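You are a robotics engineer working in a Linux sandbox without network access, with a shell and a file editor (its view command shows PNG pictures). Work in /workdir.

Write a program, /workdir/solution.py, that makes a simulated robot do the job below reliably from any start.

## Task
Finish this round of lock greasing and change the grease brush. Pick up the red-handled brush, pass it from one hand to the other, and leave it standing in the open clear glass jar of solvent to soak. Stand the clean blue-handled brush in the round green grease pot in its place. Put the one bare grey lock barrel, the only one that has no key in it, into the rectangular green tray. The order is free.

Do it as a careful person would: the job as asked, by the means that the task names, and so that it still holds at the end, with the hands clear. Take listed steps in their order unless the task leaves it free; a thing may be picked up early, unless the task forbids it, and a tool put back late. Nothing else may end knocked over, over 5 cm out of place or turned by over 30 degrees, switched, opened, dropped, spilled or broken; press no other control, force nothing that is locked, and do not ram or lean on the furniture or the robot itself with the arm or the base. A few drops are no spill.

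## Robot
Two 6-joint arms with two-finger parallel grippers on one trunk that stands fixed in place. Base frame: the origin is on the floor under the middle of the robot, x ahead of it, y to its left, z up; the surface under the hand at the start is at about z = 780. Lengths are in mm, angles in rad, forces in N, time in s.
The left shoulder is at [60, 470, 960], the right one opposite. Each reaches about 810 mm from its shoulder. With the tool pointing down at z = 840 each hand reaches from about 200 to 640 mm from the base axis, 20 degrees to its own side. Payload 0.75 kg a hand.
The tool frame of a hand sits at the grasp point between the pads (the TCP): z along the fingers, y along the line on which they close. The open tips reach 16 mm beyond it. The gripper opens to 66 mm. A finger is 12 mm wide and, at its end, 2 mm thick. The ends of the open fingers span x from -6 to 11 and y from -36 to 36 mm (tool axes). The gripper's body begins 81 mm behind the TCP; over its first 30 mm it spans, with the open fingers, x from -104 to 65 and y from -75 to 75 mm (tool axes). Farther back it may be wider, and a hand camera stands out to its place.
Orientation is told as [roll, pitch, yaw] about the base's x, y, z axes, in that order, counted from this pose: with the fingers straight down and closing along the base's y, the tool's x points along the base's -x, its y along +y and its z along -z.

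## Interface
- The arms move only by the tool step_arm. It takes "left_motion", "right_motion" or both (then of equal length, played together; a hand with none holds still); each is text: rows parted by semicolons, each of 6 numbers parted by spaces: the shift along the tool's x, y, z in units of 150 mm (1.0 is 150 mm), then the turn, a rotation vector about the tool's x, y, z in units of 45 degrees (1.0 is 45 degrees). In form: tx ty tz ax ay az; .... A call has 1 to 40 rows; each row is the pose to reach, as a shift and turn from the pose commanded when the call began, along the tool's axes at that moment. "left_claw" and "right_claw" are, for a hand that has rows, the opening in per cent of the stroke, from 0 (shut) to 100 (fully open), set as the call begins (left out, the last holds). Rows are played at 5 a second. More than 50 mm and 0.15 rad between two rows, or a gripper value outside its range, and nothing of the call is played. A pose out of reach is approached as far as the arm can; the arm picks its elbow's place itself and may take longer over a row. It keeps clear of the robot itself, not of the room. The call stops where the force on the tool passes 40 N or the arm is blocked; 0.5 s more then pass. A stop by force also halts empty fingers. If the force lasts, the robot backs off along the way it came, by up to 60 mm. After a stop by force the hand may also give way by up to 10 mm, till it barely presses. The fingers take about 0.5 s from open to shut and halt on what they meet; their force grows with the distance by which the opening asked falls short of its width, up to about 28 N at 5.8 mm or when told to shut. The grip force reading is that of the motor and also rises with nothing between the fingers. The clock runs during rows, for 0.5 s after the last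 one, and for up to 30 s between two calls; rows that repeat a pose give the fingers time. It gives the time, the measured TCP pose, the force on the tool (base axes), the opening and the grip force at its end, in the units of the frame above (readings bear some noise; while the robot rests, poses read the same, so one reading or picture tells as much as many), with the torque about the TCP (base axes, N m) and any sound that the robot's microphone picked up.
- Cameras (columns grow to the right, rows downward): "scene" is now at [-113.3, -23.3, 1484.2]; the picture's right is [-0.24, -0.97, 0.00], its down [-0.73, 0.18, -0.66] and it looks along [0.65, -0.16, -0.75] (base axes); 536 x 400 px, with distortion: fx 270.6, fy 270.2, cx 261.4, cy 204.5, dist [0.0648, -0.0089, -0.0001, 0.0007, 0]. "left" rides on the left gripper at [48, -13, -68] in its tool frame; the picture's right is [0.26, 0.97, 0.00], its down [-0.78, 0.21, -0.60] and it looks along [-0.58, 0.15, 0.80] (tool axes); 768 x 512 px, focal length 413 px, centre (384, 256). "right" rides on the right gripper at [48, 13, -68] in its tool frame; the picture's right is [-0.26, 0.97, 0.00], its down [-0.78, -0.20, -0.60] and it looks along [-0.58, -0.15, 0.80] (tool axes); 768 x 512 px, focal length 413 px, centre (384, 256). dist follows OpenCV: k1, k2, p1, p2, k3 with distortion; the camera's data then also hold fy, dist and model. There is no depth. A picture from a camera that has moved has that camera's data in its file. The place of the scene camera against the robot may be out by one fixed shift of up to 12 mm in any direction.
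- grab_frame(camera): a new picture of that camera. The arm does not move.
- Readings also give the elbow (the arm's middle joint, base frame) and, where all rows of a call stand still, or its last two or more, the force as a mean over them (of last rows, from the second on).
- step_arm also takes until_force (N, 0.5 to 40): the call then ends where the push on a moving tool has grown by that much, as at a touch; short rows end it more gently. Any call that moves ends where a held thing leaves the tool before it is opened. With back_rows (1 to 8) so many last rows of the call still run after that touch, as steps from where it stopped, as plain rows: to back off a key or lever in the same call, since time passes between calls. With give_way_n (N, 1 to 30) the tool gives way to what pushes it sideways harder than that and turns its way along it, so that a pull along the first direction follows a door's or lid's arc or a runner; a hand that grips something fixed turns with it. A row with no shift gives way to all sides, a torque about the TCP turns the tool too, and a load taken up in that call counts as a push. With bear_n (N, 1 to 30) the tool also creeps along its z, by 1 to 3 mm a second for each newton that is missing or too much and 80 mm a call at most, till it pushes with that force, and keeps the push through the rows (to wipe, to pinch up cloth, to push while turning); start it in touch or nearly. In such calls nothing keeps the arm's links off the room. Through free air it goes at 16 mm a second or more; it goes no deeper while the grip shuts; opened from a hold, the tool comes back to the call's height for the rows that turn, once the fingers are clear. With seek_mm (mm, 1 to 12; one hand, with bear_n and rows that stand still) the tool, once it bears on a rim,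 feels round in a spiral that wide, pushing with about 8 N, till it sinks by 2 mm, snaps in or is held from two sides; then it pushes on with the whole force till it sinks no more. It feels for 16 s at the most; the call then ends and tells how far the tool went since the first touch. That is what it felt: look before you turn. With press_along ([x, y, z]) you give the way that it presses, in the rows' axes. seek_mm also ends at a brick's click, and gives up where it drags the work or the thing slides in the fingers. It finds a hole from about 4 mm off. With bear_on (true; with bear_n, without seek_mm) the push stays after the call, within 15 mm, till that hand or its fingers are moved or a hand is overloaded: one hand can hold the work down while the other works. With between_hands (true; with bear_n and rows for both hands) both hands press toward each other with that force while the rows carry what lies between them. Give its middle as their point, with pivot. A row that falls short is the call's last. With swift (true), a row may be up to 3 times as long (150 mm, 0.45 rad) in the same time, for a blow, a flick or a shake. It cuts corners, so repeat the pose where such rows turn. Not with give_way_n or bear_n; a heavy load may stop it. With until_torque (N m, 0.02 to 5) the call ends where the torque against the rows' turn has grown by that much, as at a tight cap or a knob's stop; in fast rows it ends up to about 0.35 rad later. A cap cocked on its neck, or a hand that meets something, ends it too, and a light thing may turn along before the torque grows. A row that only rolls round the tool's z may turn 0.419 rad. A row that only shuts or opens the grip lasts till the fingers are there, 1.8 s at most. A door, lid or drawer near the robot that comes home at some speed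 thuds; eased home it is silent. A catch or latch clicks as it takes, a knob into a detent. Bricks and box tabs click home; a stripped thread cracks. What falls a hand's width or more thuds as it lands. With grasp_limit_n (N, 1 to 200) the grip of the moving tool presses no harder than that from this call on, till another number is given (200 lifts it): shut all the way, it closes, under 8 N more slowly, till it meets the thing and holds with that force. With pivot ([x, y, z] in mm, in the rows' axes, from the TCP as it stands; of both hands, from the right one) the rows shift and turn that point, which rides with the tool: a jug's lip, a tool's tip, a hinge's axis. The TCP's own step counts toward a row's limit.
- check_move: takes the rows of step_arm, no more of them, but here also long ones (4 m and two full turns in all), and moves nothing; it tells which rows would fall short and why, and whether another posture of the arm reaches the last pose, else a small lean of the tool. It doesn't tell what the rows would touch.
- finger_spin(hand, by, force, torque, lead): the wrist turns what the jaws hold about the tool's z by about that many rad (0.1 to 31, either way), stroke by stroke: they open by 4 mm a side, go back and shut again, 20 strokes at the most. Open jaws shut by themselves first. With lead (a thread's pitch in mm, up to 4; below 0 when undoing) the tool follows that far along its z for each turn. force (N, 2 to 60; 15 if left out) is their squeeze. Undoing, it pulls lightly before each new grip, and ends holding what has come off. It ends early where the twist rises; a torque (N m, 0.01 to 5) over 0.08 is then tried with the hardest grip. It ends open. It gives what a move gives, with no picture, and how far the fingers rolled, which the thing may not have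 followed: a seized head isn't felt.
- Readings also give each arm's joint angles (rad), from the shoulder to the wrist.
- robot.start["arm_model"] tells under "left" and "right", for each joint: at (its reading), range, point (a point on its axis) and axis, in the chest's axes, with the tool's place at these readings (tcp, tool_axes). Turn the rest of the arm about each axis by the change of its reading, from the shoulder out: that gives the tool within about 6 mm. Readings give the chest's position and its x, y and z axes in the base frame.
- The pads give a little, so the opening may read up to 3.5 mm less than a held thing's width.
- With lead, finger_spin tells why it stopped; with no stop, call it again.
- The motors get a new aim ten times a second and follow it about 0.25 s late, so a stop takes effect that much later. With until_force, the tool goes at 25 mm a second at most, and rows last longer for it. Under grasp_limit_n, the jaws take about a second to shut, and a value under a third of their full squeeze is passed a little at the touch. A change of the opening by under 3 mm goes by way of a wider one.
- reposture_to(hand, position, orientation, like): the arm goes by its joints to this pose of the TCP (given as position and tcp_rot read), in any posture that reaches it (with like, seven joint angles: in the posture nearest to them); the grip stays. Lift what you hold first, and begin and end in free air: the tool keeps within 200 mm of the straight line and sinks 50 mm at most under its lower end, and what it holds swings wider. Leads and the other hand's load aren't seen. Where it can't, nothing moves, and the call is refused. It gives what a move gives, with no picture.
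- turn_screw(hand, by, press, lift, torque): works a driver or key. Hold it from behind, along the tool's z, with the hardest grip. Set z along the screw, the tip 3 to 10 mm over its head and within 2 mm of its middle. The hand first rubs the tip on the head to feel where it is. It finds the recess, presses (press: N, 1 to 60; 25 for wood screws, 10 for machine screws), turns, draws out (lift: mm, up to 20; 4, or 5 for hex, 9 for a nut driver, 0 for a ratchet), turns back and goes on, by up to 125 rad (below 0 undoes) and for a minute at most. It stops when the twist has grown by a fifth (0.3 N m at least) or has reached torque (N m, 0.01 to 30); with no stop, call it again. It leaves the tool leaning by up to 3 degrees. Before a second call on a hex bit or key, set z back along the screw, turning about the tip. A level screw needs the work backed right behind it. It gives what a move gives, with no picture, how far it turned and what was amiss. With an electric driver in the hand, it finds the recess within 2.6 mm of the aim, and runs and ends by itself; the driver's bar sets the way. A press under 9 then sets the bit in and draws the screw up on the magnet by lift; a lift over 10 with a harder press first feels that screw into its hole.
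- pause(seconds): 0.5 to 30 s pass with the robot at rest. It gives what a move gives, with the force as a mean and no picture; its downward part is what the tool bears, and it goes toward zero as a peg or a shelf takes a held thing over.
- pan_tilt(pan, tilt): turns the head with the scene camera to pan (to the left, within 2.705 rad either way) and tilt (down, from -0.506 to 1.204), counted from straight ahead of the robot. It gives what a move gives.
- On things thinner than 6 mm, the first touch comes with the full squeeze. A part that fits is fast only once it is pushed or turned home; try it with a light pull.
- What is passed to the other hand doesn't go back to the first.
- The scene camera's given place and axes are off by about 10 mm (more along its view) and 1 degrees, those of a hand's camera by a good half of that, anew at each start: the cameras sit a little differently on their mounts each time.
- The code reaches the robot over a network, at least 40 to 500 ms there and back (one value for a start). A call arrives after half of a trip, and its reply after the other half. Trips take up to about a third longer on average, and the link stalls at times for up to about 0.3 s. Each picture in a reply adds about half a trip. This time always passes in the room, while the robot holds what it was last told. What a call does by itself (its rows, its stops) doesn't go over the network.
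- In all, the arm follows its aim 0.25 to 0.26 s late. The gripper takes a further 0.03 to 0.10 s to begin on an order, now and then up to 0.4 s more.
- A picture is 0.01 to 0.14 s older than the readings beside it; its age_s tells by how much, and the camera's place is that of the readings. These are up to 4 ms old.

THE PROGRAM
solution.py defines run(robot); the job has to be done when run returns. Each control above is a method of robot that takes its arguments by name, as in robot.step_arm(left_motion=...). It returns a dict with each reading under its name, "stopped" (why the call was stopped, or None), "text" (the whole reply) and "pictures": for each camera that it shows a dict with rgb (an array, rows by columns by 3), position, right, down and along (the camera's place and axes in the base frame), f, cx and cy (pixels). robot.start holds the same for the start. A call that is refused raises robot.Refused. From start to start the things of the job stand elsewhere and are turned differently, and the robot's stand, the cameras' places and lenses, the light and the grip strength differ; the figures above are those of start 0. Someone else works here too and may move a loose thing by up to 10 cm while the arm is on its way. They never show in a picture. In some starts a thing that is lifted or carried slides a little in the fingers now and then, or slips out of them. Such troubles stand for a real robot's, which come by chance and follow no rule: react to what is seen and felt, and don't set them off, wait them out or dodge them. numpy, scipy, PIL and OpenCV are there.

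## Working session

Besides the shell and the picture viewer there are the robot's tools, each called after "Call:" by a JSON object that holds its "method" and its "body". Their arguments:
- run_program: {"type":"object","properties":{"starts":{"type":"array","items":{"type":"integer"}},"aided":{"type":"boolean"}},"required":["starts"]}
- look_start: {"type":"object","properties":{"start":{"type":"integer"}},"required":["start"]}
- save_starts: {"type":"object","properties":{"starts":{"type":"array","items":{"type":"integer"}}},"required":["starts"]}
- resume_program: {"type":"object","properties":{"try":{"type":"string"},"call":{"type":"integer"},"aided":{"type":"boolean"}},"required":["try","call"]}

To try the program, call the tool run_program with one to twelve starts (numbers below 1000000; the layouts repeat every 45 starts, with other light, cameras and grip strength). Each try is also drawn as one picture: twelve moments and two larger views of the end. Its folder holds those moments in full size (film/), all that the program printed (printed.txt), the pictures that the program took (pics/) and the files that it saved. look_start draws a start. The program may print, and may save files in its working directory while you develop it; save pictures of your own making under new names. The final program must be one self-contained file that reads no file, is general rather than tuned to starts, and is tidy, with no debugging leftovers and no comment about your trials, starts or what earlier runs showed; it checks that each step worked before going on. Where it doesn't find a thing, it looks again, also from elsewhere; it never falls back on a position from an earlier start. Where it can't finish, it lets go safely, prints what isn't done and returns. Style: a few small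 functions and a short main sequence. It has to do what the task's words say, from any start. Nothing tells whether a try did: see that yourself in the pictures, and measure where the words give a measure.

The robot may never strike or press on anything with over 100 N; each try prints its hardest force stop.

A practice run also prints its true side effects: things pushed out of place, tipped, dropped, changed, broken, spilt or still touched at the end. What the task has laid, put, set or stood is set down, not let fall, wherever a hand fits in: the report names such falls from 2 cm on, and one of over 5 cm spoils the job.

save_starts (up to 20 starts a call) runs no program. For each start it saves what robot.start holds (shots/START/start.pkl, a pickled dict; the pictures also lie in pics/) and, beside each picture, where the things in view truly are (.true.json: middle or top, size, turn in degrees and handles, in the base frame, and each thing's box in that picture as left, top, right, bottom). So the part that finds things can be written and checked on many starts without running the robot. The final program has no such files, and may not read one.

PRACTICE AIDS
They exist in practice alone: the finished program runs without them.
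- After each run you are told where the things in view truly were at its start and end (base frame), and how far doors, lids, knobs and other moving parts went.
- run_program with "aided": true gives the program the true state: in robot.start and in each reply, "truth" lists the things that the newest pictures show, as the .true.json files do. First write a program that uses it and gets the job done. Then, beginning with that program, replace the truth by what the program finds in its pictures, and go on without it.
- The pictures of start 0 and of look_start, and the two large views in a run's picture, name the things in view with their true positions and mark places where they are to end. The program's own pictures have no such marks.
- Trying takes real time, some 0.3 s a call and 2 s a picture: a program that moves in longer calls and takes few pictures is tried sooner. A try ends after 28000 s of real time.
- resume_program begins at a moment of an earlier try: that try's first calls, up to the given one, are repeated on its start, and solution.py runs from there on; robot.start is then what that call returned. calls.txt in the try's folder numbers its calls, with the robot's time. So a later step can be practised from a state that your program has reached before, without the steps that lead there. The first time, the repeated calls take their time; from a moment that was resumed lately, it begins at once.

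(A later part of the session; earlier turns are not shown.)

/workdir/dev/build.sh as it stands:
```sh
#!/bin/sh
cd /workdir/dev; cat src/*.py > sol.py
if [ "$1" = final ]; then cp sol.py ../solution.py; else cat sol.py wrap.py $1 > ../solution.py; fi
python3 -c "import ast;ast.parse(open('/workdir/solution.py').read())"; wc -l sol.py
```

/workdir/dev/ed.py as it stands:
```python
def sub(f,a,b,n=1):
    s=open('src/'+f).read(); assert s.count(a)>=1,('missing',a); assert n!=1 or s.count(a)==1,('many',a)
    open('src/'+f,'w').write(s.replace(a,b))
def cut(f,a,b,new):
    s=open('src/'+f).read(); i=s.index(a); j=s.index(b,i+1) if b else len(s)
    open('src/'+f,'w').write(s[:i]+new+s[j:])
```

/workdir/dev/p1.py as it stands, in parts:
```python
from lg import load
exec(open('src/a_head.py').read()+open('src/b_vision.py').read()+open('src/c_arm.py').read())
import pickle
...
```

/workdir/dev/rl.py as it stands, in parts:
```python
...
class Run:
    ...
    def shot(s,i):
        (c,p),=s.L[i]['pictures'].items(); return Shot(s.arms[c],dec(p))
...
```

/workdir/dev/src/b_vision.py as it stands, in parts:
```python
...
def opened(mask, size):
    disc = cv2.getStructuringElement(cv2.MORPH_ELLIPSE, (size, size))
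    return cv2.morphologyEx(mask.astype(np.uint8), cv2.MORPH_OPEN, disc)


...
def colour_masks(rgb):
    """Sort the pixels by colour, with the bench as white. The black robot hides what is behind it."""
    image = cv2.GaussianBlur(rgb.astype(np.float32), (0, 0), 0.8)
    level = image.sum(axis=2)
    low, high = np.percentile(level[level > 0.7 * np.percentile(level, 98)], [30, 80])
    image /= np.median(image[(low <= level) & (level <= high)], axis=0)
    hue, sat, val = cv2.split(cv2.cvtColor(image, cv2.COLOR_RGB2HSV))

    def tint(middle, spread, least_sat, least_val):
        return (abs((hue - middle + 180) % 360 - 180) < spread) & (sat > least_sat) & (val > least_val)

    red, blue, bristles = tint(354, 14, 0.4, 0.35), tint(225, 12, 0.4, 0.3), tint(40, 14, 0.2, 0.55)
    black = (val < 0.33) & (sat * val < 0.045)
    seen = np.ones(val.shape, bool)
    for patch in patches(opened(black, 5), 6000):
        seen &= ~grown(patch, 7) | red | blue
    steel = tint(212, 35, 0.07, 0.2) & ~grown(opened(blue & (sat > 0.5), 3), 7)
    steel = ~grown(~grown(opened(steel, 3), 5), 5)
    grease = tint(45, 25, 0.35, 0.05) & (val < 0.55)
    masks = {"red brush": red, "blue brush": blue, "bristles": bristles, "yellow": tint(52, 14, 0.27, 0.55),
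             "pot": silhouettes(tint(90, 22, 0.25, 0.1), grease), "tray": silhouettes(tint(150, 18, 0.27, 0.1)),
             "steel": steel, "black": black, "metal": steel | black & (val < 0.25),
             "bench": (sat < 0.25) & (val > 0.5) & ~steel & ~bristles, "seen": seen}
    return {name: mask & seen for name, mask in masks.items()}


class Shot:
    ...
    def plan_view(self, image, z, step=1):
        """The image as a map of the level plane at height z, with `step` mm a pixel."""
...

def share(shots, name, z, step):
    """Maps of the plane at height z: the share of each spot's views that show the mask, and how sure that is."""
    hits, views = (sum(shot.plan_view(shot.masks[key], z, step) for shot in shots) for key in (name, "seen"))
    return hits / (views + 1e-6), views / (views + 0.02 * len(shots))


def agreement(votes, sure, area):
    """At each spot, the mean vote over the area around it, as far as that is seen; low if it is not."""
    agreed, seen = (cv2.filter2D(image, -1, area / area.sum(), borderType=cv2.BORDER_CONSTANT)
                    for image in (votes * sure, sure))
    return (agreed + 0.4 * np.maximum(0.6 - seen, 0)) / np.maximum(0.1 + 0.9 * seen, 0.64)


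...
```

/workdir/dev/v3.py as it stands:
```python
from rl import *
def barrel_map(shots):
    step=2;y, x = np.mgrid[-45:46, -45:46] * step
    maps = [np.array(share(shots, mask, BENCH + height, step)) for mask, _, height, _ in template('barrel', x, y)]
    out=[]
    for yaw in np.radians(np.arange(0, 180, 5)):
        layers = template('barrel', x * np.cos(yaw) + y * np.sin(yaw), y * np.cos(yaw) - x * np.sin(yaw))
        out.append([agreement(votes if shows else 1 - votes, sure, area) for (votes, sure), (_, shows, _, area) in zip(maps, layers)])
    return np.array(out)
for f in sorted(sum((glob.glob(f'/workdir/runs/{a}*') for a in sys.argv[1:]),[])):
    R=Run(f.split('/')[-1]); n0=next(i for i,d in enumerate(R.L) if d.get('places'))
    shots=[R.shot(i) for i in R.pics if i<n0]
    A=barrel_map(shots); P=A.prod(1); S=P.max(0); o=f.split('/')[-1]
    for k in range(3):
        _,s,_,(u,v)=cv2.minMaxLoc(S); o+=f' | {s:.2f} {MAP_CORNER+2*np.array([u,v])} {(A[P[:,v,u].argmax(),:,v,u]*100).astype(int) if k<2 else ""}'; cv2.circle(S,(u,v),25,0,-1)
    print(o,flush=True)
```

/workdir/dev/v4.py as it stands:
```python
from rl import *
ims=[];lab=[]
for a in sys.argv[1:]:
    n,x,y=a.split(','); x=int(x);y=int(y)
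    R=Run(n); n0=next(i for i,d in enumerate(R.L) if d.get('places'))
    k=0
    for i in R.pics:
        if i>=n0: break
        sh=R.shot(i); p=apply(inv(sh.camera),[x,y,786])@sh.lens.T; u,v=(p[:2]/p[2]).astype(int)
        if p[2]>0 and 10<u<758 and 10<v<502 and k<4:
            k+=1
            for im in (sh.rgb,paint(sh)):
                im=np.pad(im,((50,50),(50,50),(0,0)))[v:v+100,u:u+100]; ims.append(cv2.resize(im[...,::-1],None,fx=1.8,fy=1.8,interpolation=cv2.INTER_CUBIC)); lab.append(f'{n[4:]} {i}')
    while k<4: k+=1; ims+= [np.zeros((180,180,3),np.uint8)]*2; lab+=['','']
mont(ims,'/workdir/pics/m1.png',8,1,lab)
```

View /workdir/pics/m1.png

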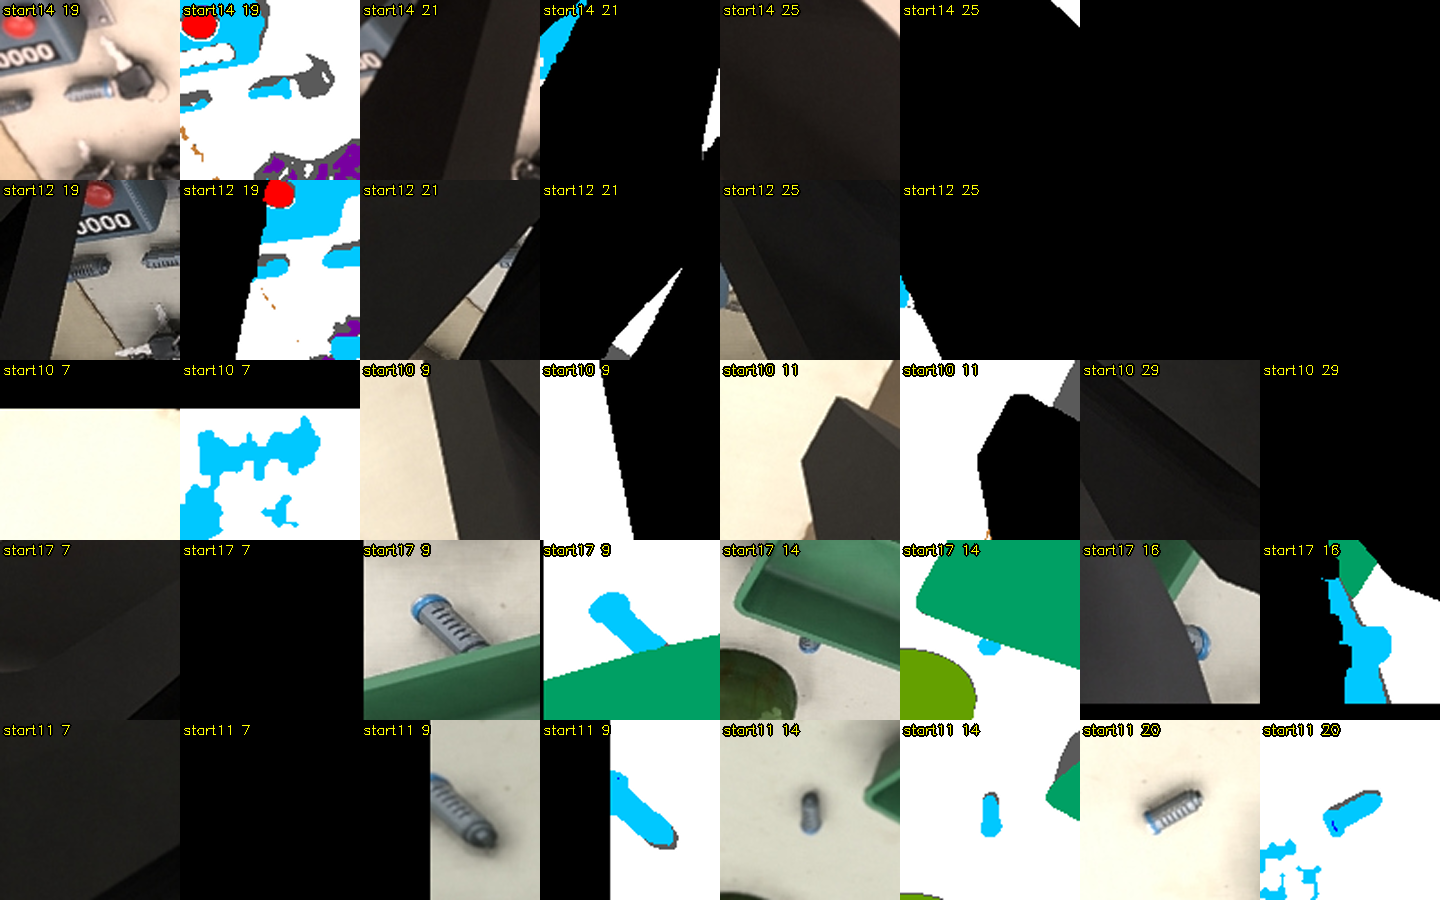

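```bash
cd /workdir/dev; cat > /tmp/e.py <<'EOF'
from ed import *
sub('b_vision.py','''    steel = tint(212, 35, 0.07, 0.2) & ~grown''','''    steel = tint(212, 35, 0.07, 0.2) & (val < 1) & ~grown''')
sub('b_vision.py','''"metal": steel | black & (val < 0.25),''','''"metal": steel | keys,''')
sub('b_vision.py','''    grease = tint''','''    keys = opened((val < 0.42) & (sat * val < 0.06), 5) > 0
    grease = tint''')
EOF
PYTHONPATH=. python3 /tmp/e.py; (timeout 500 python3 v3.py 017 > /tmp/a.txt &) ; timeout 500 python3 v3.py 018; sleep 3; cat /tmp/a.txt;python3 v4.py 018_start14,662,-420 018_start19,670,-484 018_start10,280,186 018_start17,564,-138 017_start11,562,-188
```

```text
018_start10 | 0.66 [ 570 -132] [88 94 94 84 99] | 0.38 [740 188] [62 79 79 99 96] | 0.34 [ 676 -266] 
018_start11 | 0.72 [ 562 -188] [84 94 94 95 99] | 0.37 [736 128] [59 79 79 99 99] | 0.33 [544 552] 
018_start12 | 0.76 [568 -36] [90 93 93 96 99] | 0.42 [ 668 -480] [72 82 82 92 91] | 0.42 [ 664 -386] 
018_start14 | 0.77 [564 -34] [85 96 96 97 99] | 0.41 [ 546 -484] [74 76 76 97 97] | 0.41 [ 660 -422] 
018_start15 | 0.77 [ 568 -138] [88 94 94 97 98] | 0.41 [ 664 -534] [73 78 78 97 93] | 0.38 [740 178] 
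018_start17 | 0.59 [ 564 -138] [77 90 90 97 94] | 0.43 [ 658 -530] [72 81 81 97 91] | 0.37 [736 178] 
018_start18 | 0.79 [ 564 -138] [93 94 94 96 99] | 0.40 [ 664 -538] [76 73 73 97 97] | 0.38 [738 174] 
018_start19 | 0.75 [ 570 -132] [88 94 94 95 99] | 0.47 [ 668 -482] [87 74 74 96 98] | 0.40 [742 184] 
017_start11 | 0.71 [ 562 -188] [82 95 95 94 99] | 0.38 [736 128] [60 79 79 99 99] | 0.30 [ 664 -324] 
017_start13 | 0.83 [574 -38] [90 96 96 98 99] | 0.46 [ 670 -484] [67 84 84 95 98] | 0.42 [748 276] 
017_start16 | 0.79 [ 572 -132] [90 94 94 97 99] | 0.52 [ 670 -486] [88 78 78 97 97] | 0.40 [ 600 -484] 
017_start3 | 0.81 [ 566 -142] [94 94 94 96 99] | 0.46 [ 658 -496] [91 72 72 98 96] | 0.38 [ 710 -306] 
017_start4 | 0.76 [564 -90] [85 95 95 97 99] | 0.40 [738 226] [67 77 77 99 98] | 0.38 [ 660 -486] 
017_start6 | 0.74 [ 616 -192] [89 93 93 93 99] | 0.38 [792 120] [63 78 78 99 99] | 0.36 [ 718 -328] 
017_start7 | 0.80 [576 -40] [91 95 95 97 99] | 0.40 [608 550] [80 73 73 95 97] | 0.40 [754 274] 
017_start9 | 0.76 [ 562 -190] [90 94 94 95 99] | 0.35 [554 572] [74 70 70 97 97] | 0.35 [738 126] 
```

View /workdir/pics/m1.png

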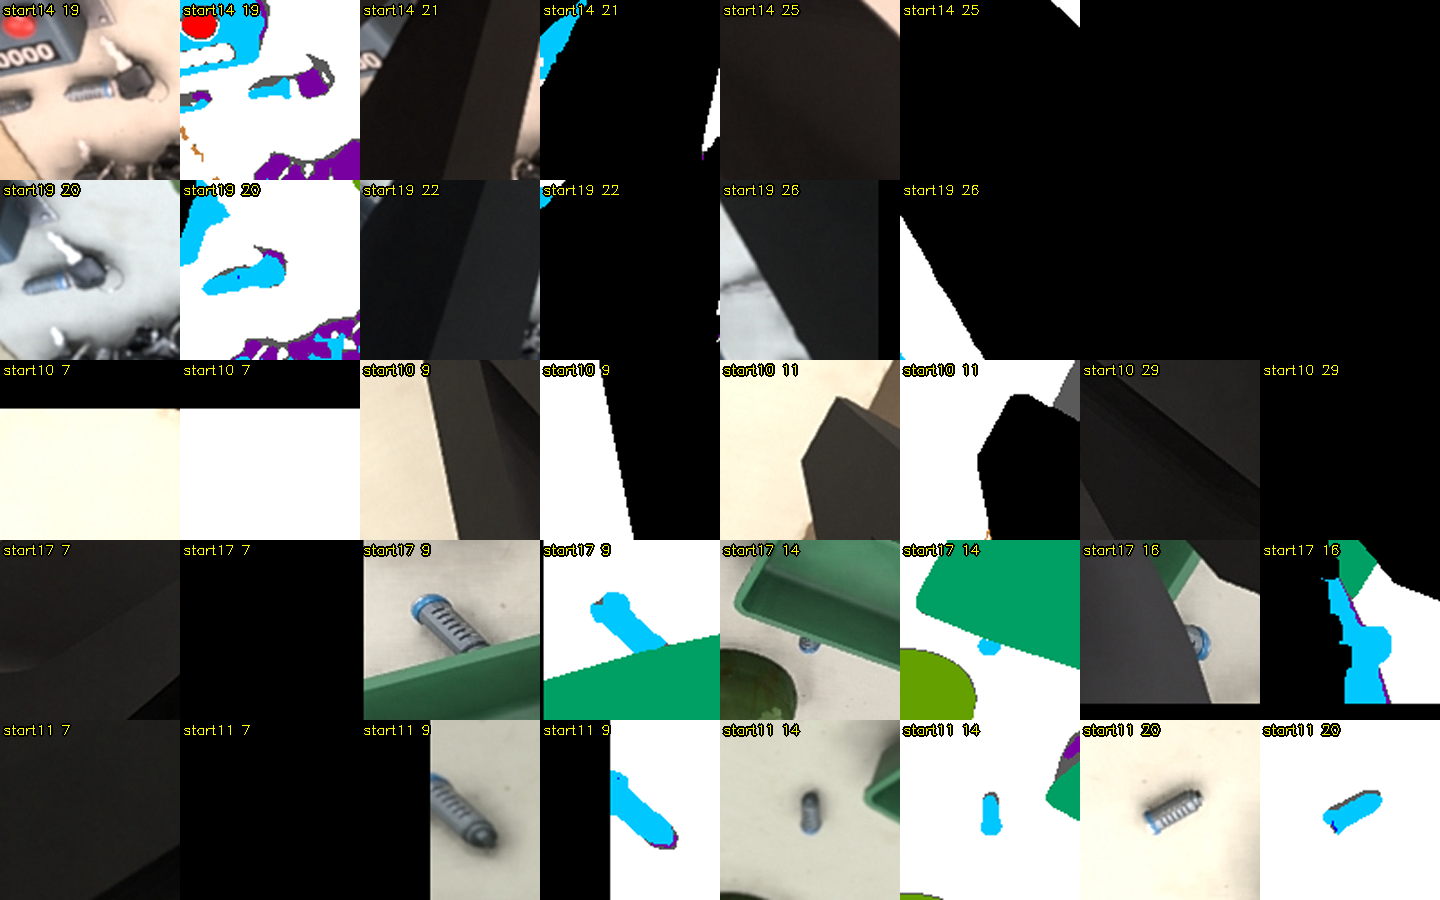

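```bash
cd /workdir/dev; cat > /tmp/e.py <<'EOF'
from ed import *
cut('b_vision.py','def share(','def agreement','''def share(shots, name, z, step):
    """Maps of the plane at height z: the share of each spot's views that show the mask, and how sure that is."""
    def weight(masks):
        may_hide_barrel = name == "steel" and (masks["tray"] | masks["pot"]) & ~masks[name]
        return masks["seen"] - 0.8 * may_hide_barrel

    hits = sum(shot.plan_view(shot.masks[name], z, step) for shot in shots)
    views = sum(shot.plan_view(weight(shot.masks), z, step) for shot in shots)
    return hits / (views + 1e-6), views / (views + 0.02 * len(shots))


''')
EOF
PYTHONPATH=. python3 /tmp/e.py; (timeout 500 python3 v3.py 017 > /tmp/a.txt &) ; timeout 500 python3 v3.py 018; sleep 3; cat /tmp/a.txt; ./build.sh
```

```text
018_start10 | 0.66 [ 570 -132] [88 94 94 84 99] | 0.38 [740 188] [62 79 79 99 96] | 0.37 [ 548 -486] 
018_start11 | 0.72 [ 562 -188] [84 94 94 95 99] | 0.37 [736 128] [59 79 79 99 99] | 0.33 [544 552] 
018_start12 | 0.76 [568 -36] [90 93 93 96 99] | 0.42 [ 668 -480] [72 82 82 92 91] | 0.42 [ 664 -386] 
018_start14 | 0.77 [564 -34] [85 96 96 97 99] | 0.41 [ 546 -484] [74 76 76 97 97] | 0.41 [ 660 -422] 
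018_start15 | 0.77 [ 568 -138] [88 94 94 97 98] | 0.41 [ 664 -534] [73 78 78 97 93] | 0.40 [ 548 -488] 
018_start17 | 0.65 [ 564 -138] [85 90 90 97 94] | 0.43 [ 658 -530] [72 81 81 97 91] | 0.37 [736 178] 
018_start18 | 0.79 [ 564 -138] [93 94 94 96 99] | 0.40 [ 664 -538] [76 73 73 97 97] | 0.38 [738 174] 
018_start19 | 0.75 [ 570 -132] [88 94 94 95 99] | 0.47 [ 668 -482] [87 74 74 96 98] | 0.40 [742 184] 
017_start11 | 0.71 [ 562 -188] [82 95 95 94 99] | 0.38 [736 128] [60 79 79 99 99] | 0.30 [ 664 -324] 
017_start13 | 0.83 [574 -38] [90 96 96 98 99] | 0.46 [ 670 -484] [67 84 84 95 98] | 0.42 [748 276] 
017_start16 | 0.79 [ 572 -132] [90 94 94 97 99] | 0.52 [ 670 -486] [88 78 78 97 97] | 0.42 [636 -62] 
017_start3 | 0.81 [ 566 -142] [94 94 94 96 99] | 0.46 [ 658 -496] [91 72 72 98 96] | 0.38 [ 710 -306] 
017_start4 | 0.76 [564 -90] [85 95 95 97 99] | 0.41 [ 538 -444] [75 73 73 99 99] | 0.40 [738 226] 
017_start6 | 0.74 [ 616 -192] [90 93 93 93 99] | 0.43 [ 638 -546] [77 79 79 91 95] | 0.38 [792 120] 
017_start7 | 0.80 [576 -40] [91 95 95 97 99] | 0.40 [608 550] [80 73 73 95 97] | 0.40 [754 274] 
017_start9 | 0.77 [ 562 -190] [91 94 94 95 99] | 0.35 [554 572] [74 70 70 97 97] | 0.35 [738 126] 
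1050 sol.py
```

Call:
{"method": "run_program", "body": {"starts": [8,20,21,22,24,25,26,27,28,29,30,31], "aided": true}}

```text
start 8: the program ran to its end; ended at 345 s after 177 calls; force stops 0; side effects: none; picture: runs/019_start8/film.png
truly, at the start (base frame, mm): grease brush middle [380.0, -209.0, 784.0], turned 90.0 degrees; wash jar middle [573.0, 126.0, 821.0], turned 40.0 degrees; clean brush middle [322.0, -246.0, 784.0], turned 87.0 degrees; grease pot middle [466.0, -225.0, 814.0], turned 41.0 degrees; lock barrel middle [566.0, -136.0, 786.0], turned 112.0 degrees; parts tray middle [607.0, -32.0, 797.0], turned -158.0 degrees; sample key middle [610.0, 240.0, 855.0], turned 90.0 degrees
truly, at the end (base frame, mm): grease brush middle [614.0, 112.0, 892.0], turned 165.0 degrees; wash jar middle [573.0, 126.0, 821.0], turned 40.0 degrees; clean brush middle [527.0, -225.0, 871.0], turned 179.0 degrees; grease pot middle [466.0, -225.0, 814.0], turned 41.0 degrees; lock barrel middle [614.0, -31.0, 790.0], turned 128.0 degrees; parts tray middle [605.0, -33.0, 797.0], turned -158.0 degrees; zero key middle [554.0, -514.0, 830.0], slid to -0.0 (shut 0.0, open 6.0); count key middle [554.0, -543.0, 830.0], slid to -0.0 (shut 0.0, open 6.0); grease pump middle [657.0, 550.0, 976.0], slid to -0.0 (shut 0.0, open 22.0)
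truly, parts that move: grease pump slides from 0 (shut) to 22 (open) mm: -0 at the start, -0 to -0 on the way, -0 at the end; test lock turns from 0 (shut) to 90 (open) degrees: 0 at the start, 0 to 0 on the way, 0 at the end; spare key turns from -30 (shut) to 150 (open) degrees: -0 at the start, -0 to -0 on the way, -0 at the end; zero key slides from 0 (shut) to 6 (open) mm: -0 at the start, -0 to -0 on the way, -0 at the end; count key slides from 0 (shut) to 6 (open) mm: -0 at the start, -0 to -0 on the way, -0 at the end

start 20: the program ran to its end; ended at 343 s after 181 calls; force stops 0; side effects: none; picture: runs/019_start20/film.png
truly, at the start (base frame, mm): grease brush middle [387.0, -285.0, 784.0], turned 93.0 degrees; wash jar middle [442.0, 244.0, 821.0], turned 137.0 degrees; clean brush middle [441.0, -111.0, 784.0], turned -88.0 degrees; grease pot middle [572.0, -267.0, 814.0], turned -69.0 degrees; lock barrel middle [566.0, -136.0, 786.0], turned 112.0 degrees; parts tray middle [581.0, -33.0, 797.0], turned 7.0 degrees; sample key middle [610.0, 240.0, 855.0], turned 90.0 degrees; test lock middle [610.0, 246.0, 832.0], turned to 0.0 degrees (shut 0.0, open 90.0); count key middle [554.0, -543.0, 830.0], slid to -0.0 (shut 0.0, open 6.0)
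truly, at the end (base frame, mm): grease brush middle [485.0, 241.0, 891.0], turned 180.0 degrees; wash jar middle [442.0, 244.0, 821.0], turned 137.0 degrees; clean brush middle [632.0, -251.0, 871.0], turned -159.0 degrees; grease pot middle [572.0, -267.0, 814.0], turned -69.0 degrees; lock barrel middle [582.0, -37.0, 790.0], turned 80.0 degrees; parts tray middle [576.0, -34.0, 797.0], turned 7.0 degrees; zero key middle [554.0, -514.0, 830.0], slid to -0.0 (shut 0.0, open 6.0); count key middle [554.0, -543.0, 830.0], slid to -0.0 (shut 0.0, open 6.0); grease pump middle [657.0, 550.0, 976.0], slid to -0.0 (shut 0.0, open 22.0)
truly, parts that move: test lock turns from 0 (shut) to 90 (open) degrees: 0 at the start, 0 to 0 on the way, 0 at the end; count key slides from 0 (shut) to 6 (open) mm: -0 at the start, -0 to -0 on the way, -0 at the end; grease pump slides from 0 (shut) to 22 (open) mm: -0 at the start, -0 to -0 on the way, -0 at the end; spare key turns from -30 (shut) to 150 (open) degrees: -0 at the start, -0 to -0 on the way, -0 at the end; zero key slides from 0 (shut) to 6 (open) mm: -0 at the start, -0 to -0 on the way, -0 at the end

start 21: the program ran to its end; ended at 466 s after 215 calls; force stops 0; side effects: none; picture: runs/019_start21/film.png
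truly, at the start (base frame, mm): grease brush middle [381.0, -77.0, 784.0], turned 100.0 degrees; wash jar middle [440.0, 316.0, 821.0], turned -71.0 degrees; clean brush middle [440.0, -109.0, 784.0], turned 90.0 degrees; grease pot middle [538.0, -251.0, 814.0], turned -49.0 degrees; lock barrel middle [566.0, -36.0, 786.0], turned 112.0 degrees; parts tray middle [625.0, 59.0, 797.0], turned 174.0 degrees; sample key middle [610.0, 340.0, 855.0], turned 90.0 degrees; test lock middle [610.0, 346.0, 832.0], turned to 0.0 degrees (shut 0.0, open 90.0)
truly, at the end (base frame, mm): grease brush middle [483.0, 310.0, 892.0], turned 177.0 degrees; wash jar middle [440.0, 316.0, 821.0], turned -71.0 degrees; clean brush middle [599.0, -254.0, 870.0], turned 180.0 degrees; grease pot middle [537.0, -250.0, 814.0], turned -51.0 degrees; lock barrel middle [622.0, 60.0, 790.0], turned 98.0 degrees; parts tray middle [621.0, 64.0, 797.0], turned 173.0 degrees; zero key middle [554.0, -414.0, 830.0], slid to -0.0 (shut 0.0, open 6.0); count key middle [554.0, -443.0, 830.0], slid to -0.0 (shut 0.0, open 6.0); desk lamp middle [415.0, -701.0, 1008.0], turned 145.0 degrees; sample key middle [610.0, 340.0, 855.0], turned 90.0 degrees
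truly, parts that move: test lock turns from 0 (shut) to 90 (open) degrees: 0 at the start, 0 to 0 on the way, 0 at the end; zero key slides from 0 (shut) to 6 (open) mm: -0 at the start, -0 to -0 on the way, -0 at the end; count key slides from 0 (shut) to 6 (open) mm: -0 at the start, -0 to -0 on the way, -0 at the end; spare key turns from -30 (shut) to 150 (open) degrees: -0 at the start, -0 to -0 on the way, -0 at the end; grease pump slides from 0 (shut) to 22 (open) mm: -0 at the start, -0 to -0 on the way, -0 at the end

start 22: the program ran to its end; ended at 391 s after 212 calls; force stops 0; side effects: none; picture: runs/019_start22/film.png
truly, at the start (base frame, mm): grease brush middle [296.0, -77.0, 784.0], turned -74.0 degrees; wash jar middle [505.0, 222.0, 821.0], turned -89.0 degrees; clean brush middle [428.0, -170.0, 784.0], turned 82.0 degrees; grease pot middle [515.0, -274.0, 814.0], turned 95.0 degrees; lock barrel middle [566.0, -136.0, 786.0], turned 112.0 degrees; parts tray middle [582.0, 10.0, 797.0], turned -52.0 degrees; sample key middle [610.0, 240.0, 855.0], turned 90.0 degrees; test lock middle [610.0, 246.0, 832.0], turned to 0.0 degrees (shut 0.0, open 90.0)
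truly, at the end (base frame, mm): grease brush middle [548.0, 218.0, 891.0], turned 176.0 degrees; wash jar middle [505.0, 222.0, 821.0], turned -89.0 degrees; clean brush middle [577.0, -277.0, 870.0], turned -179.0 degrees; grease pot middle [515.0, -274.0, 814.0], turned 95.0 degrees; lock barrel middle [576.0, 27.0, 790.0], turned 141.0 degrees; parts tray middle [581.0, 11.0, 797.0], turned -52.0 degrees; zero key middle [554.0, -514.0, 830.0], slid to -0.0 (shut 0.0, open 6.0); count key middle [554.0, -543.0, 830.0], slid to -0.0 (shut 0.0, open 6.0)
truly, parts that move: test lock turns from 0 (shut) to 90 (open) degrees: 0 at the start, 0 to 0 on the way, 0 at the end; spare key turns from -30 (shut) to 150 (open) degrees: -0 at the start, -0 to -0 on the way, -0 at the end; grease pump slides from 0 (shut) to 22 (open) mm: -0 at the start, -0 to -0 on the way, -0 at the end; zero key slides from 0 (shut) to 6 (open) mm: -0 at the start, -0 to -0 on the way, -0 at the end; count key slides from 0 (shut) to 6 (open) mm: -0 at the start, -0 to -0 on the way, -0 at the end

start 24: the program ran to its end; ended at 751 s after 367 calls; force stops 0; side effects: none; picture: runs/019_start24/film.png
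truly, at the start (base frame, mm): grease brush middle [334.0, -154.0, 784.0], turned 123.0 degrees; wash jar middle [414.0, 303.0, 821.0], turned -145.0 degrees; clean brush middle [491.0, -13.0, 784.0], turned -106.0 degrees; grease pot middle [533.0, -228.0, 814.0], turned -118.0 degrees; lock barrel middle [566.0, -36.0, 786.0], turned 112.0 degrees; parts tray middle [622.0, 90.0, 797.0], turned -85.0 degrees; sample key middle [610.0, 340.0, 855.0], turned 90.0 degrees; test lock middle [610.0, 346.0, 832.0], turned to 0.0 degrees (shut 0.0, open 90.0)
truly, at the end (base frame, mm): grease brush middle [457.0, 309.0, 891.0], turned -171.0 degrees; wash jar middle [414.0, 303.0, 821.0], turned -145.0 degrees; clean brush middle [595.0, -234.0, 871.0], turned 179.0 degrees; grease pot middle [533.0, -228.0, 814.0], turned -118.0 degrees; lock barrel middle [646.0, 122.0, 790.0], turned -161.0 degrees; parts tray middle [620.0, 91.0, 797.0], turned -85.0 degrees; zero key middle [554.0, -414.0, 830.0], slid to -0.0 (shut 0.0, open 6.0); count key middle [554.0, -443.0, 830.0], slid to -0.0 (shut 0.0, open 6.0); desk lamp middle [415.0, -701.0, 1008.0], turned 145.0 degrees; sample key middle [610.0, 340.0, 855.0], turned 90.0 degrees
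truly, parts that move: test lock turns from 0 (shut) to 90 (open) degrees: 0 at the start, 0 to 0 on the way, 0 at the end; zero key slides from 0 (shut) to 6 (open) mm: -0 at the start, -0 to -0 on the way, -0 at the end; count key slides from 0 (shut) to 6 (open) mm: -0 at the start, -0 to -0 on the way, -0 at the end; spare key turns from -30 (shut) to 150 (open) degrees: -0 at the start, -0 to -0 on the way, -0 at the end; grease pump slides from 0 (shut) to 22 (open) mm: -0 at the start, -0 to -0 on the way, -0 at the end
Looking again: things keep moving.
Looking again: things keep moving.
Looking again: things keep moving.

start 25: the program ran to its end; ended at 362 s after 187 calls; force stops 1, the hardest at 40 N; side effects: none; picture: runs/019_start25/film.png
truly, at the start (base frame, mm): grease brush middle [315.0, -233.0, 784.0], turned 77.0 degrees; wash jar middle [391.0, 176.0, 821.0], turned 21.0 degrees; clean brush middle [425.0, -259.0, 784.0], turned 79.0 degrees; grease pot middle [563.0, -235.0, 814.0], turned -99.0 degrees; lock barrel middle [566.0, -136.0, 786.0], turned 112.0 degrees; parts tray middle [608.0, -2.0, 797.0], turned 93.0 degrees; sample key middle [610.0, 240.0, 855.0], turned 90.0 degrees; test lock middle [610.0, 246.0, 832.0], turned to 0.0 degrees (shut 0.0, open 90.0)
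truly, at the end (base frame, mm): grease brush middle [434.0, 180.0, 891.0], turned -180.0 degrees; wash jar middle [391.0, 176.0, 821.0], turned 21.0 degrees; clean brush middle [625.0, -236.0, 870.0], turned -180.0 degrees; grease pot middle [563.0, -235.0, 814.0], turned -99.0 degrees; lock barrel middle [616.0, -30.0, 790.0], turned 84.0 degrees; parts tray middle [602.0, -4.0, 797.0], turned 89.0 degrees; zero key middle [554.0, -514.0, 830.0], slid to -0.0 (shut 0.0, open 6.0); count key middle [554.0, -543.0, 830.0], slid to -0.0 (shut 0.0, open 6.0); grease pump middle [657.0, 550.0, 976.0], slid to -0.0 (shut 0.0, open 22.0)
truly, parts that move: test lock turns from 0 (shut) to 90 (open) degrees: 0 at the start, 0 to 0 on the way, 0 at the end; grease pump slides from 0 (shut) to 22 (open) mm: -0 at the start, -0 to -0 on the way, -0 at the end; spare key turns from -30 (shut) to 150 (open) degrees: -0 at the start, -0 to -0 on the way, -0 at the end; zero key slides from 0 (shut) to 6 (open) mm: -0 at the start, -0 to -0 on the way, -0 at the end; count key slides from 0 (shut) to 6 (open) mm: -0 at the start, -0 to -0 on the way, -0 at the end

start 26: the program ran to its end; ended at 385 s after 210 calls; force stops 0; side effects: none; picture: runs/019_start26/film.png
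truly, at the start (base frame, mm): grease brush middle [312.0, -60.0, 784.0], turned -96.0 degrees; wash jar middle [441.0, 166.0, 821.0], turned -19.0 degrees; clean brush middle [428.0, -162.0, 784.0], turned -84.0 degrees; grease pot middle [520.0, -209.0, 814.0], turned 102.0 degrees; lock barrel middle [566.0, -36.0, 786.0], turned 112.0 degrees; parts tray middle [642.0, 116.0, 797.0], turned 99.0 degrees; sample key middle [610.0, 340.0, 855.0], turned 90.0 degrees; test lock middle [610.0, 346.0, 832.0], turned to 0.0 degrees (shut 0.0, open 90.0); zero key middle [554.0, -414.0, 830.0], slid to -0.0 (shut 0.0, open 6.0)
truly, at the end (base frame, mm): grease brush middle [484.0, 165.0, 891.0], turned -178.0 degrees; wash jar middle [441.0, 166.0, 821.0], turned -20.0 degrees; clean brush middle [581.0, -201.0, 871.0], turned -169.0 degrees; grease pot middle [520.0, -209.0, 814.0], turned 102.0 degrees; parts tray middle [643.0, 117.0, 797.0], turned 99.0 degrees; zero key middle [554.0, -414.0, 830.0], slid to -0.0 (shut 0.0, open 6.0); count key middle [554.0, -443.0, 830.0], slid to -0.0 (shut 0.0, open 6.0); desk lamp middle [415.0, -701.0, 1008.0], turned 145.0 degrees
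truly, parts that move: test lock turns from 0 (shut) to 90 (open) degrees: 0 at the start, 0 to 0 on the way, 0 at the end; zero key slides from 0 (shut) to 6 (open) mm: -0 at the start, -0 to -0 on the way, -0 at the end; spare key turns from -30 (shut) to 150 (open) degrees: -0 at the start, -0 to -0 on the way, -0 at the end; count key slides from 0 (shut) to 6 (open) mm: -0 at the start, -0 to -0 on the way, -0 at the end

start 27: the program ran to its end; ended at 466 s after 220 calls; force stops 0; side effects: none; picture: runs/019_start27/film.png
truly, at the start (base frame, mm): grease brush middle [315.0, -266.0, 784.0], turned 70.0 degrees; wash jar middle [403.0, 29.0, 821.0], turned -110.0 degrees; clean brush middle [425.0, -172.0, 784.0], turned 81.0 degrees; grease pot middle [512.0, -429.0, 814.0], turned 102.0 degrees; lock barrel middle [566.0, -186.0, 786.0], turned 112.0 degrees; parts tray middle [607.0, 72.0, 797.0], turned 22.0 degrees; sample key middle [610.0, 190.0, 855.0], turned 90.0 degrees; test lock middle [610.0, 196.0, 832.0], turned to 0.0 degrees (shut 0.0, open 90.0)
truly, at the end (base frame, mm): grease brush middle [446.0, 27.0, 890.0], turned 176.0 degrees; wash jar middle [403.0, 29.0, 821.0], turned -110.0 degrees; clean brush middle [575.0, -432.0, 871.0], turned -178.0 degrees; grease pot middle [513.0, -429.0, 814.0], turned 101.0 degrees; lock barrel middle [607.0, 54.0, 790.0], turned -81.0 degrees; parts tray middle [608.0, 72.0, 797.0], turned 22.0 degrees; grease pump middle [657.0, 500.0, 976.0], slid to -0.0 (shut 0.0, open 22.0); zero key middle [554.0, -564.0, 830.0], slid to -0.0 (shut 0.0, open 6.0); count key middle [554.0, -593.0, 830.0], slid to -0.0 (shut 0.0, open 6.0)
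truly, parts that move: test lock turns from 0 (shut) to 90 (open) degrees: 0 at the start, 0 to 0 on the way, 0 at the end; grease pump slides from 0 (shut) to 22 (open) mm: -0 at the start, -0 to -0 on the way, -0 at the end; zero key slides from 0 (shut) to 6 (open) mm: -0 at the start, -0 to -0 on the way, -0 at the end; count key slides from 0 (shut) to 6 (open) mm: -0 at the start, -0 to -0 on the way, -0 at the end; spare key turns from -30 (shut) to 150 (open) degrees: -0 at the start, -0 to -0 on the way, -0 at the end

start 28: the program ran to its end; ended at 416 s after 215 calls; force stops 0; side effects: none; picture: runs/019_start28/film.png
truly, at the start (base frame, mm): grease brush middle [365.0, -211.0, 784.0], turned -93.0 degrees; wash jar middle [458.0, 188.0, 821.0], turned -14.0 degrees; clean brush middle [404.0, -62.0, 784.0], turned -87.0 degrees; grease pot middle [506.0, -279.0, 814.0], turned 92.0 degrees; lock barrel middle [566.0, -86.0, 786.0], turned 112.0 degrees; parts tray middle [627.0, 120.0, 797.0], turned 93.0 degrees; sample key middle [610.0, 290.0, 855.0], turned 90.0 degrees
truly, at the end (base frame, mm): grease brush middle [501.0, 186.0, 891.0], turned -180.0 degrees; wash jar middle [458.0, 188.0, 821.0], turned -14.0 degrees; clean brush middle [568.0, -283.0, 871.0], turned -179.0 degrees; grease pot middle [506.0, -279.0, 814.0], turned 92.0 degrees; lock barrel middle [644.0, 141.0, 790.0], turned 106.0 degrees; parts tray middle [626.0, 124.0, 797.0], turned 93.0 degrees; zero key middle [554.0, -464.0, 830.0], slid to -0.0 (shut 0.0, open 6.0); count key middle [554.0, -493.0, 830.0], slid to -0.0 (shut 0.0, open 6.0); sample key middle [610.0, 290.0, 855.0], turned 90.0 degrees
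truly, parts that move: test lock turns from 0 (shut) to 90 (open) degrees: 0 at the start, 0 to 0 on the way, 0 at the end; spare key turns from -30 (shut) to 150 (open) degrees: -0 at the start, -0 to -0 on the way, -0 at the end; grease pump slides from 0 (shut) to 22 (open) mm: -0 at the start, -0 to -0 on the way, -0 at the end; zero key slides from 0 (shut) to 6 (open) mm: -0 at the start, -0 to -0 on the way, -0 at the end; count key slides from 0 (shut) to 6 (open) mm: -0 at the start, -0 to -0 on the way, -0 at the end

start 29: the program ran to its end; ended at 483 s after 215 calls; force stops 2, the hardest at 40 N; side effects: none; picture: runs/019_start29/film.png
truly, at the start (base frame, mm): grease brush middle [345.0, -203.0, 784.0], turned 122.0 degrees; wash jar middle [457.0, 104.0, 821.0], turned 99.0 degrees; clean brush middle [450.0, -139.0, 784.0], turned -84.0 degrees; grease pot middle [557.0, -326.0, 814.0], turned -95.0 degrees; lock barrel middle [566.0, -136.0, 786.0], turned 112.0 degrees; parts tray middle [616.0, -21.0, 797.0], turned 87.0 degrees; sample key middle [610.0, 240.0, 855.0], turned 90.0 degrees; test lock middle [610.0, 246.0, 832.0], turned to 0.0 degrees (shut 0.0, open 90.0); lock set middle [695.0, -286.0, 789.0], turned 150.0 degrees
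truly, at the end (base frame, mm): grease brush middle [500.0, 98.0, 891.0], turned 176.0 degrees; wash jar middle [457.0, 104.0, 821.0], turned 99.0 degrees; clean brush middle [618.0, -321.0, 871.0], turned -171.0 degrees; grease pot middle [557.0, -326.0, 814.0], turned -95.0 degrees; lock barrel middle [624.0, -46.0, 790.0], turned 168.0 degrees; parts tray middle [615.0, -22.0, 797.0], turned 87.0 degrees; zero key middle [554.0, -514.0, 830.0], slid to -0.0 (shut 0.0, open 6.0); count key middle [554.0, -543.0, 830.0], slid to -0.0 (shut 0.0, open 6.0); grease pump middle [657.0, 550.0, 976.0], slid to -0.0 (shut 0.0, open 22.0)
truly, parts that move: test lock turns from 0 (shut) to 90 (open) degrees: 0 at the start, 0 to 0 on the way, 0 at the end; grease pump slides from 0 (shut) to 22 (open) mm: -0 at the start, -0 to -0 on the way, -0 at the end; spare key turns from -30 (shut) to 150 (open) degrees: -0 at the start, -0 to -0 on the way, -0 at the end; zero key slides from 0 (shut) to 6 (open) mm: -0 at the start, -0 to -0 on the way, -0 at the end; count key slides from 0 (shut) to 6 (open) mm: -0 at the start, -0 to -0 on the way, -0 at the end
Looking again: the right arm was stopped.

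start 30: the program ran to its end; ended at 457 s after 212 calls; force stops 0; side effects: none; picture: runs/019_start30/film.png
truly, at the start (base frame, mm): grease brush middle [375.0, -69.0, 784.0], turned 47.0 degrees; wash jar middle [560.0, 273.0, 821.0], turned -26.0 degrees; clean brush middle [457.0, -303.0, 784.0], turned 64.0 degrees; grease pot middle [595.0, -295.0, 814.0], turned -52.0 degrees; lock barrel middle [616.0, -86.0, 786.0], turned 112.0 degrees; parts tray middle [642.0, 76.0, 797.0], turned 115.0 degrees; sample key middle [660.0, 290.0, 855.0], turned 90.0 degrees; test lock middle [660.0, 296.0, 832.0], turned to 0.0 degrees (shut 0.0, open 90.0)
truly, at the end (base frame, mm): grease brush middle [602.0, 267.0, 892.0], turned 177.0 degrees; wash jar middle [560.0, 273.0, 821.0], turned -26.0 degrees; clean brush middle [654.0, -292.0, 871.0], turned -171.0 degrees; grease pot middle [593.0, -296.0, 814.0], turned -52.0 degrees; lock barrel middle [644.0, 75.0, 790.0], turned -167.0 degrees; parts tray middle [641.0, 75.0, 797.0], turned 115.0 degrees; zero key middle [604.0, -464.0, 830.0], slid to -0.0 (shut 0.0, open 6.0)
truly, parts that move: test lock turns from 0 (shut) to 90 (open) degrees: 0 at the start, 0 to 0 on the way, 0 at the end; spare key turns from -30 (shut) to 150 (open) degrees: -0 at the start, -0 to -0 on the way, -0 at the end; grease pump slides from 0 (shut) to 22 (open) mm: -0 at the start, -0 to -0 on the way, -0 at the end; zero key slides from 0 (shut) to 6 (open) mm: -0 at the start, -0 to -0 on the way, -0 at the end; count key slides from 0 (shut) to 6 (open) mm: -0 at the start, -0 to -0 on the way, -0 at the end

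start 31: the program ran to its end; ended at 338 s after 184 calls; force stops 0; side effects: none; picture: runs/019_start31/film.png
truly, at the start (base frame, mm): grease brush middle [354.0, -268.0, 784.0], turned -63.0 degrees; wash jar middle [496.0, 180.0, 821.0], turned -172.0 degrees; clean brush middle [458.0, -95.0, 784.0], turned -93.0 degrees; grease pot middle [538.0, -267.0, 814.0], turned 107.0 degrees; lock barrel middle [566.0, -136.0, 786.0], turned 112.0 degrees; parts tray middle [665.0, -127.0, 797.0], turned 177.0 degrees; zero key middle [554.0, -514.0, 830.0], slid to -0.0 (shut 0.0, open 6.0); sample key middle [610.0, 240.0, 855.0], turned 90.0 degrees; test lock middle [610.0, 246.0, 832.0], turned to 0.0 degrees (shut 0.0, open 90.0); lock set middle [695.0, -286.0, 789.0], turned 150.0 degrees
truly, at the end (base frame, mm): grease brush middle [537.0, 167.0, 892.0], turned 166.0 degrees; wash jar middle [496.0, 180.0, 821.0], turned -172.0 degrees; clean brush middle [598.0, -255.0, 871.0], turned -173.0 degrees; grease pot middle [538.0, -267.0, 814.0], turned 108.0 degrees; lock barrel middle [658.0, -125.0, 790.0], turned 131.0 degrees; parts tray middle [664.0, -131.0, 797.0], turned 177.0 degrees; zero key middle [554.0, -514.0, 830.0], slid to -0.0 (shut 0.0, open 6.0); count key middle [554.0, -543.0, 830.0], slid to -0.0 (shut 0.0, open 6.0)
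truly, parts that move: zero key slides from 0 (shut) to 6 (open) mm: -0 at the start, -0 to -0 on the way, -0 at the end; test lock turns from 0 (shut) to 90 (open) degrees: 0 at the start, 0 to 0 on the way, 0 at the end; spare key turns from -30 (shut) to 150 (open) degrees: -0 at the start, -0 to -0 on the way, -0 at the end; grease pump slides from 0 (shut) to 22 (open) mm: -0 at the start, -0 to -0 on the way, -0 at the end; count key slides from 0 (shut) to 6 (open) mm: -0 at the start, -0 to -0 on the way, -0 at the end
```

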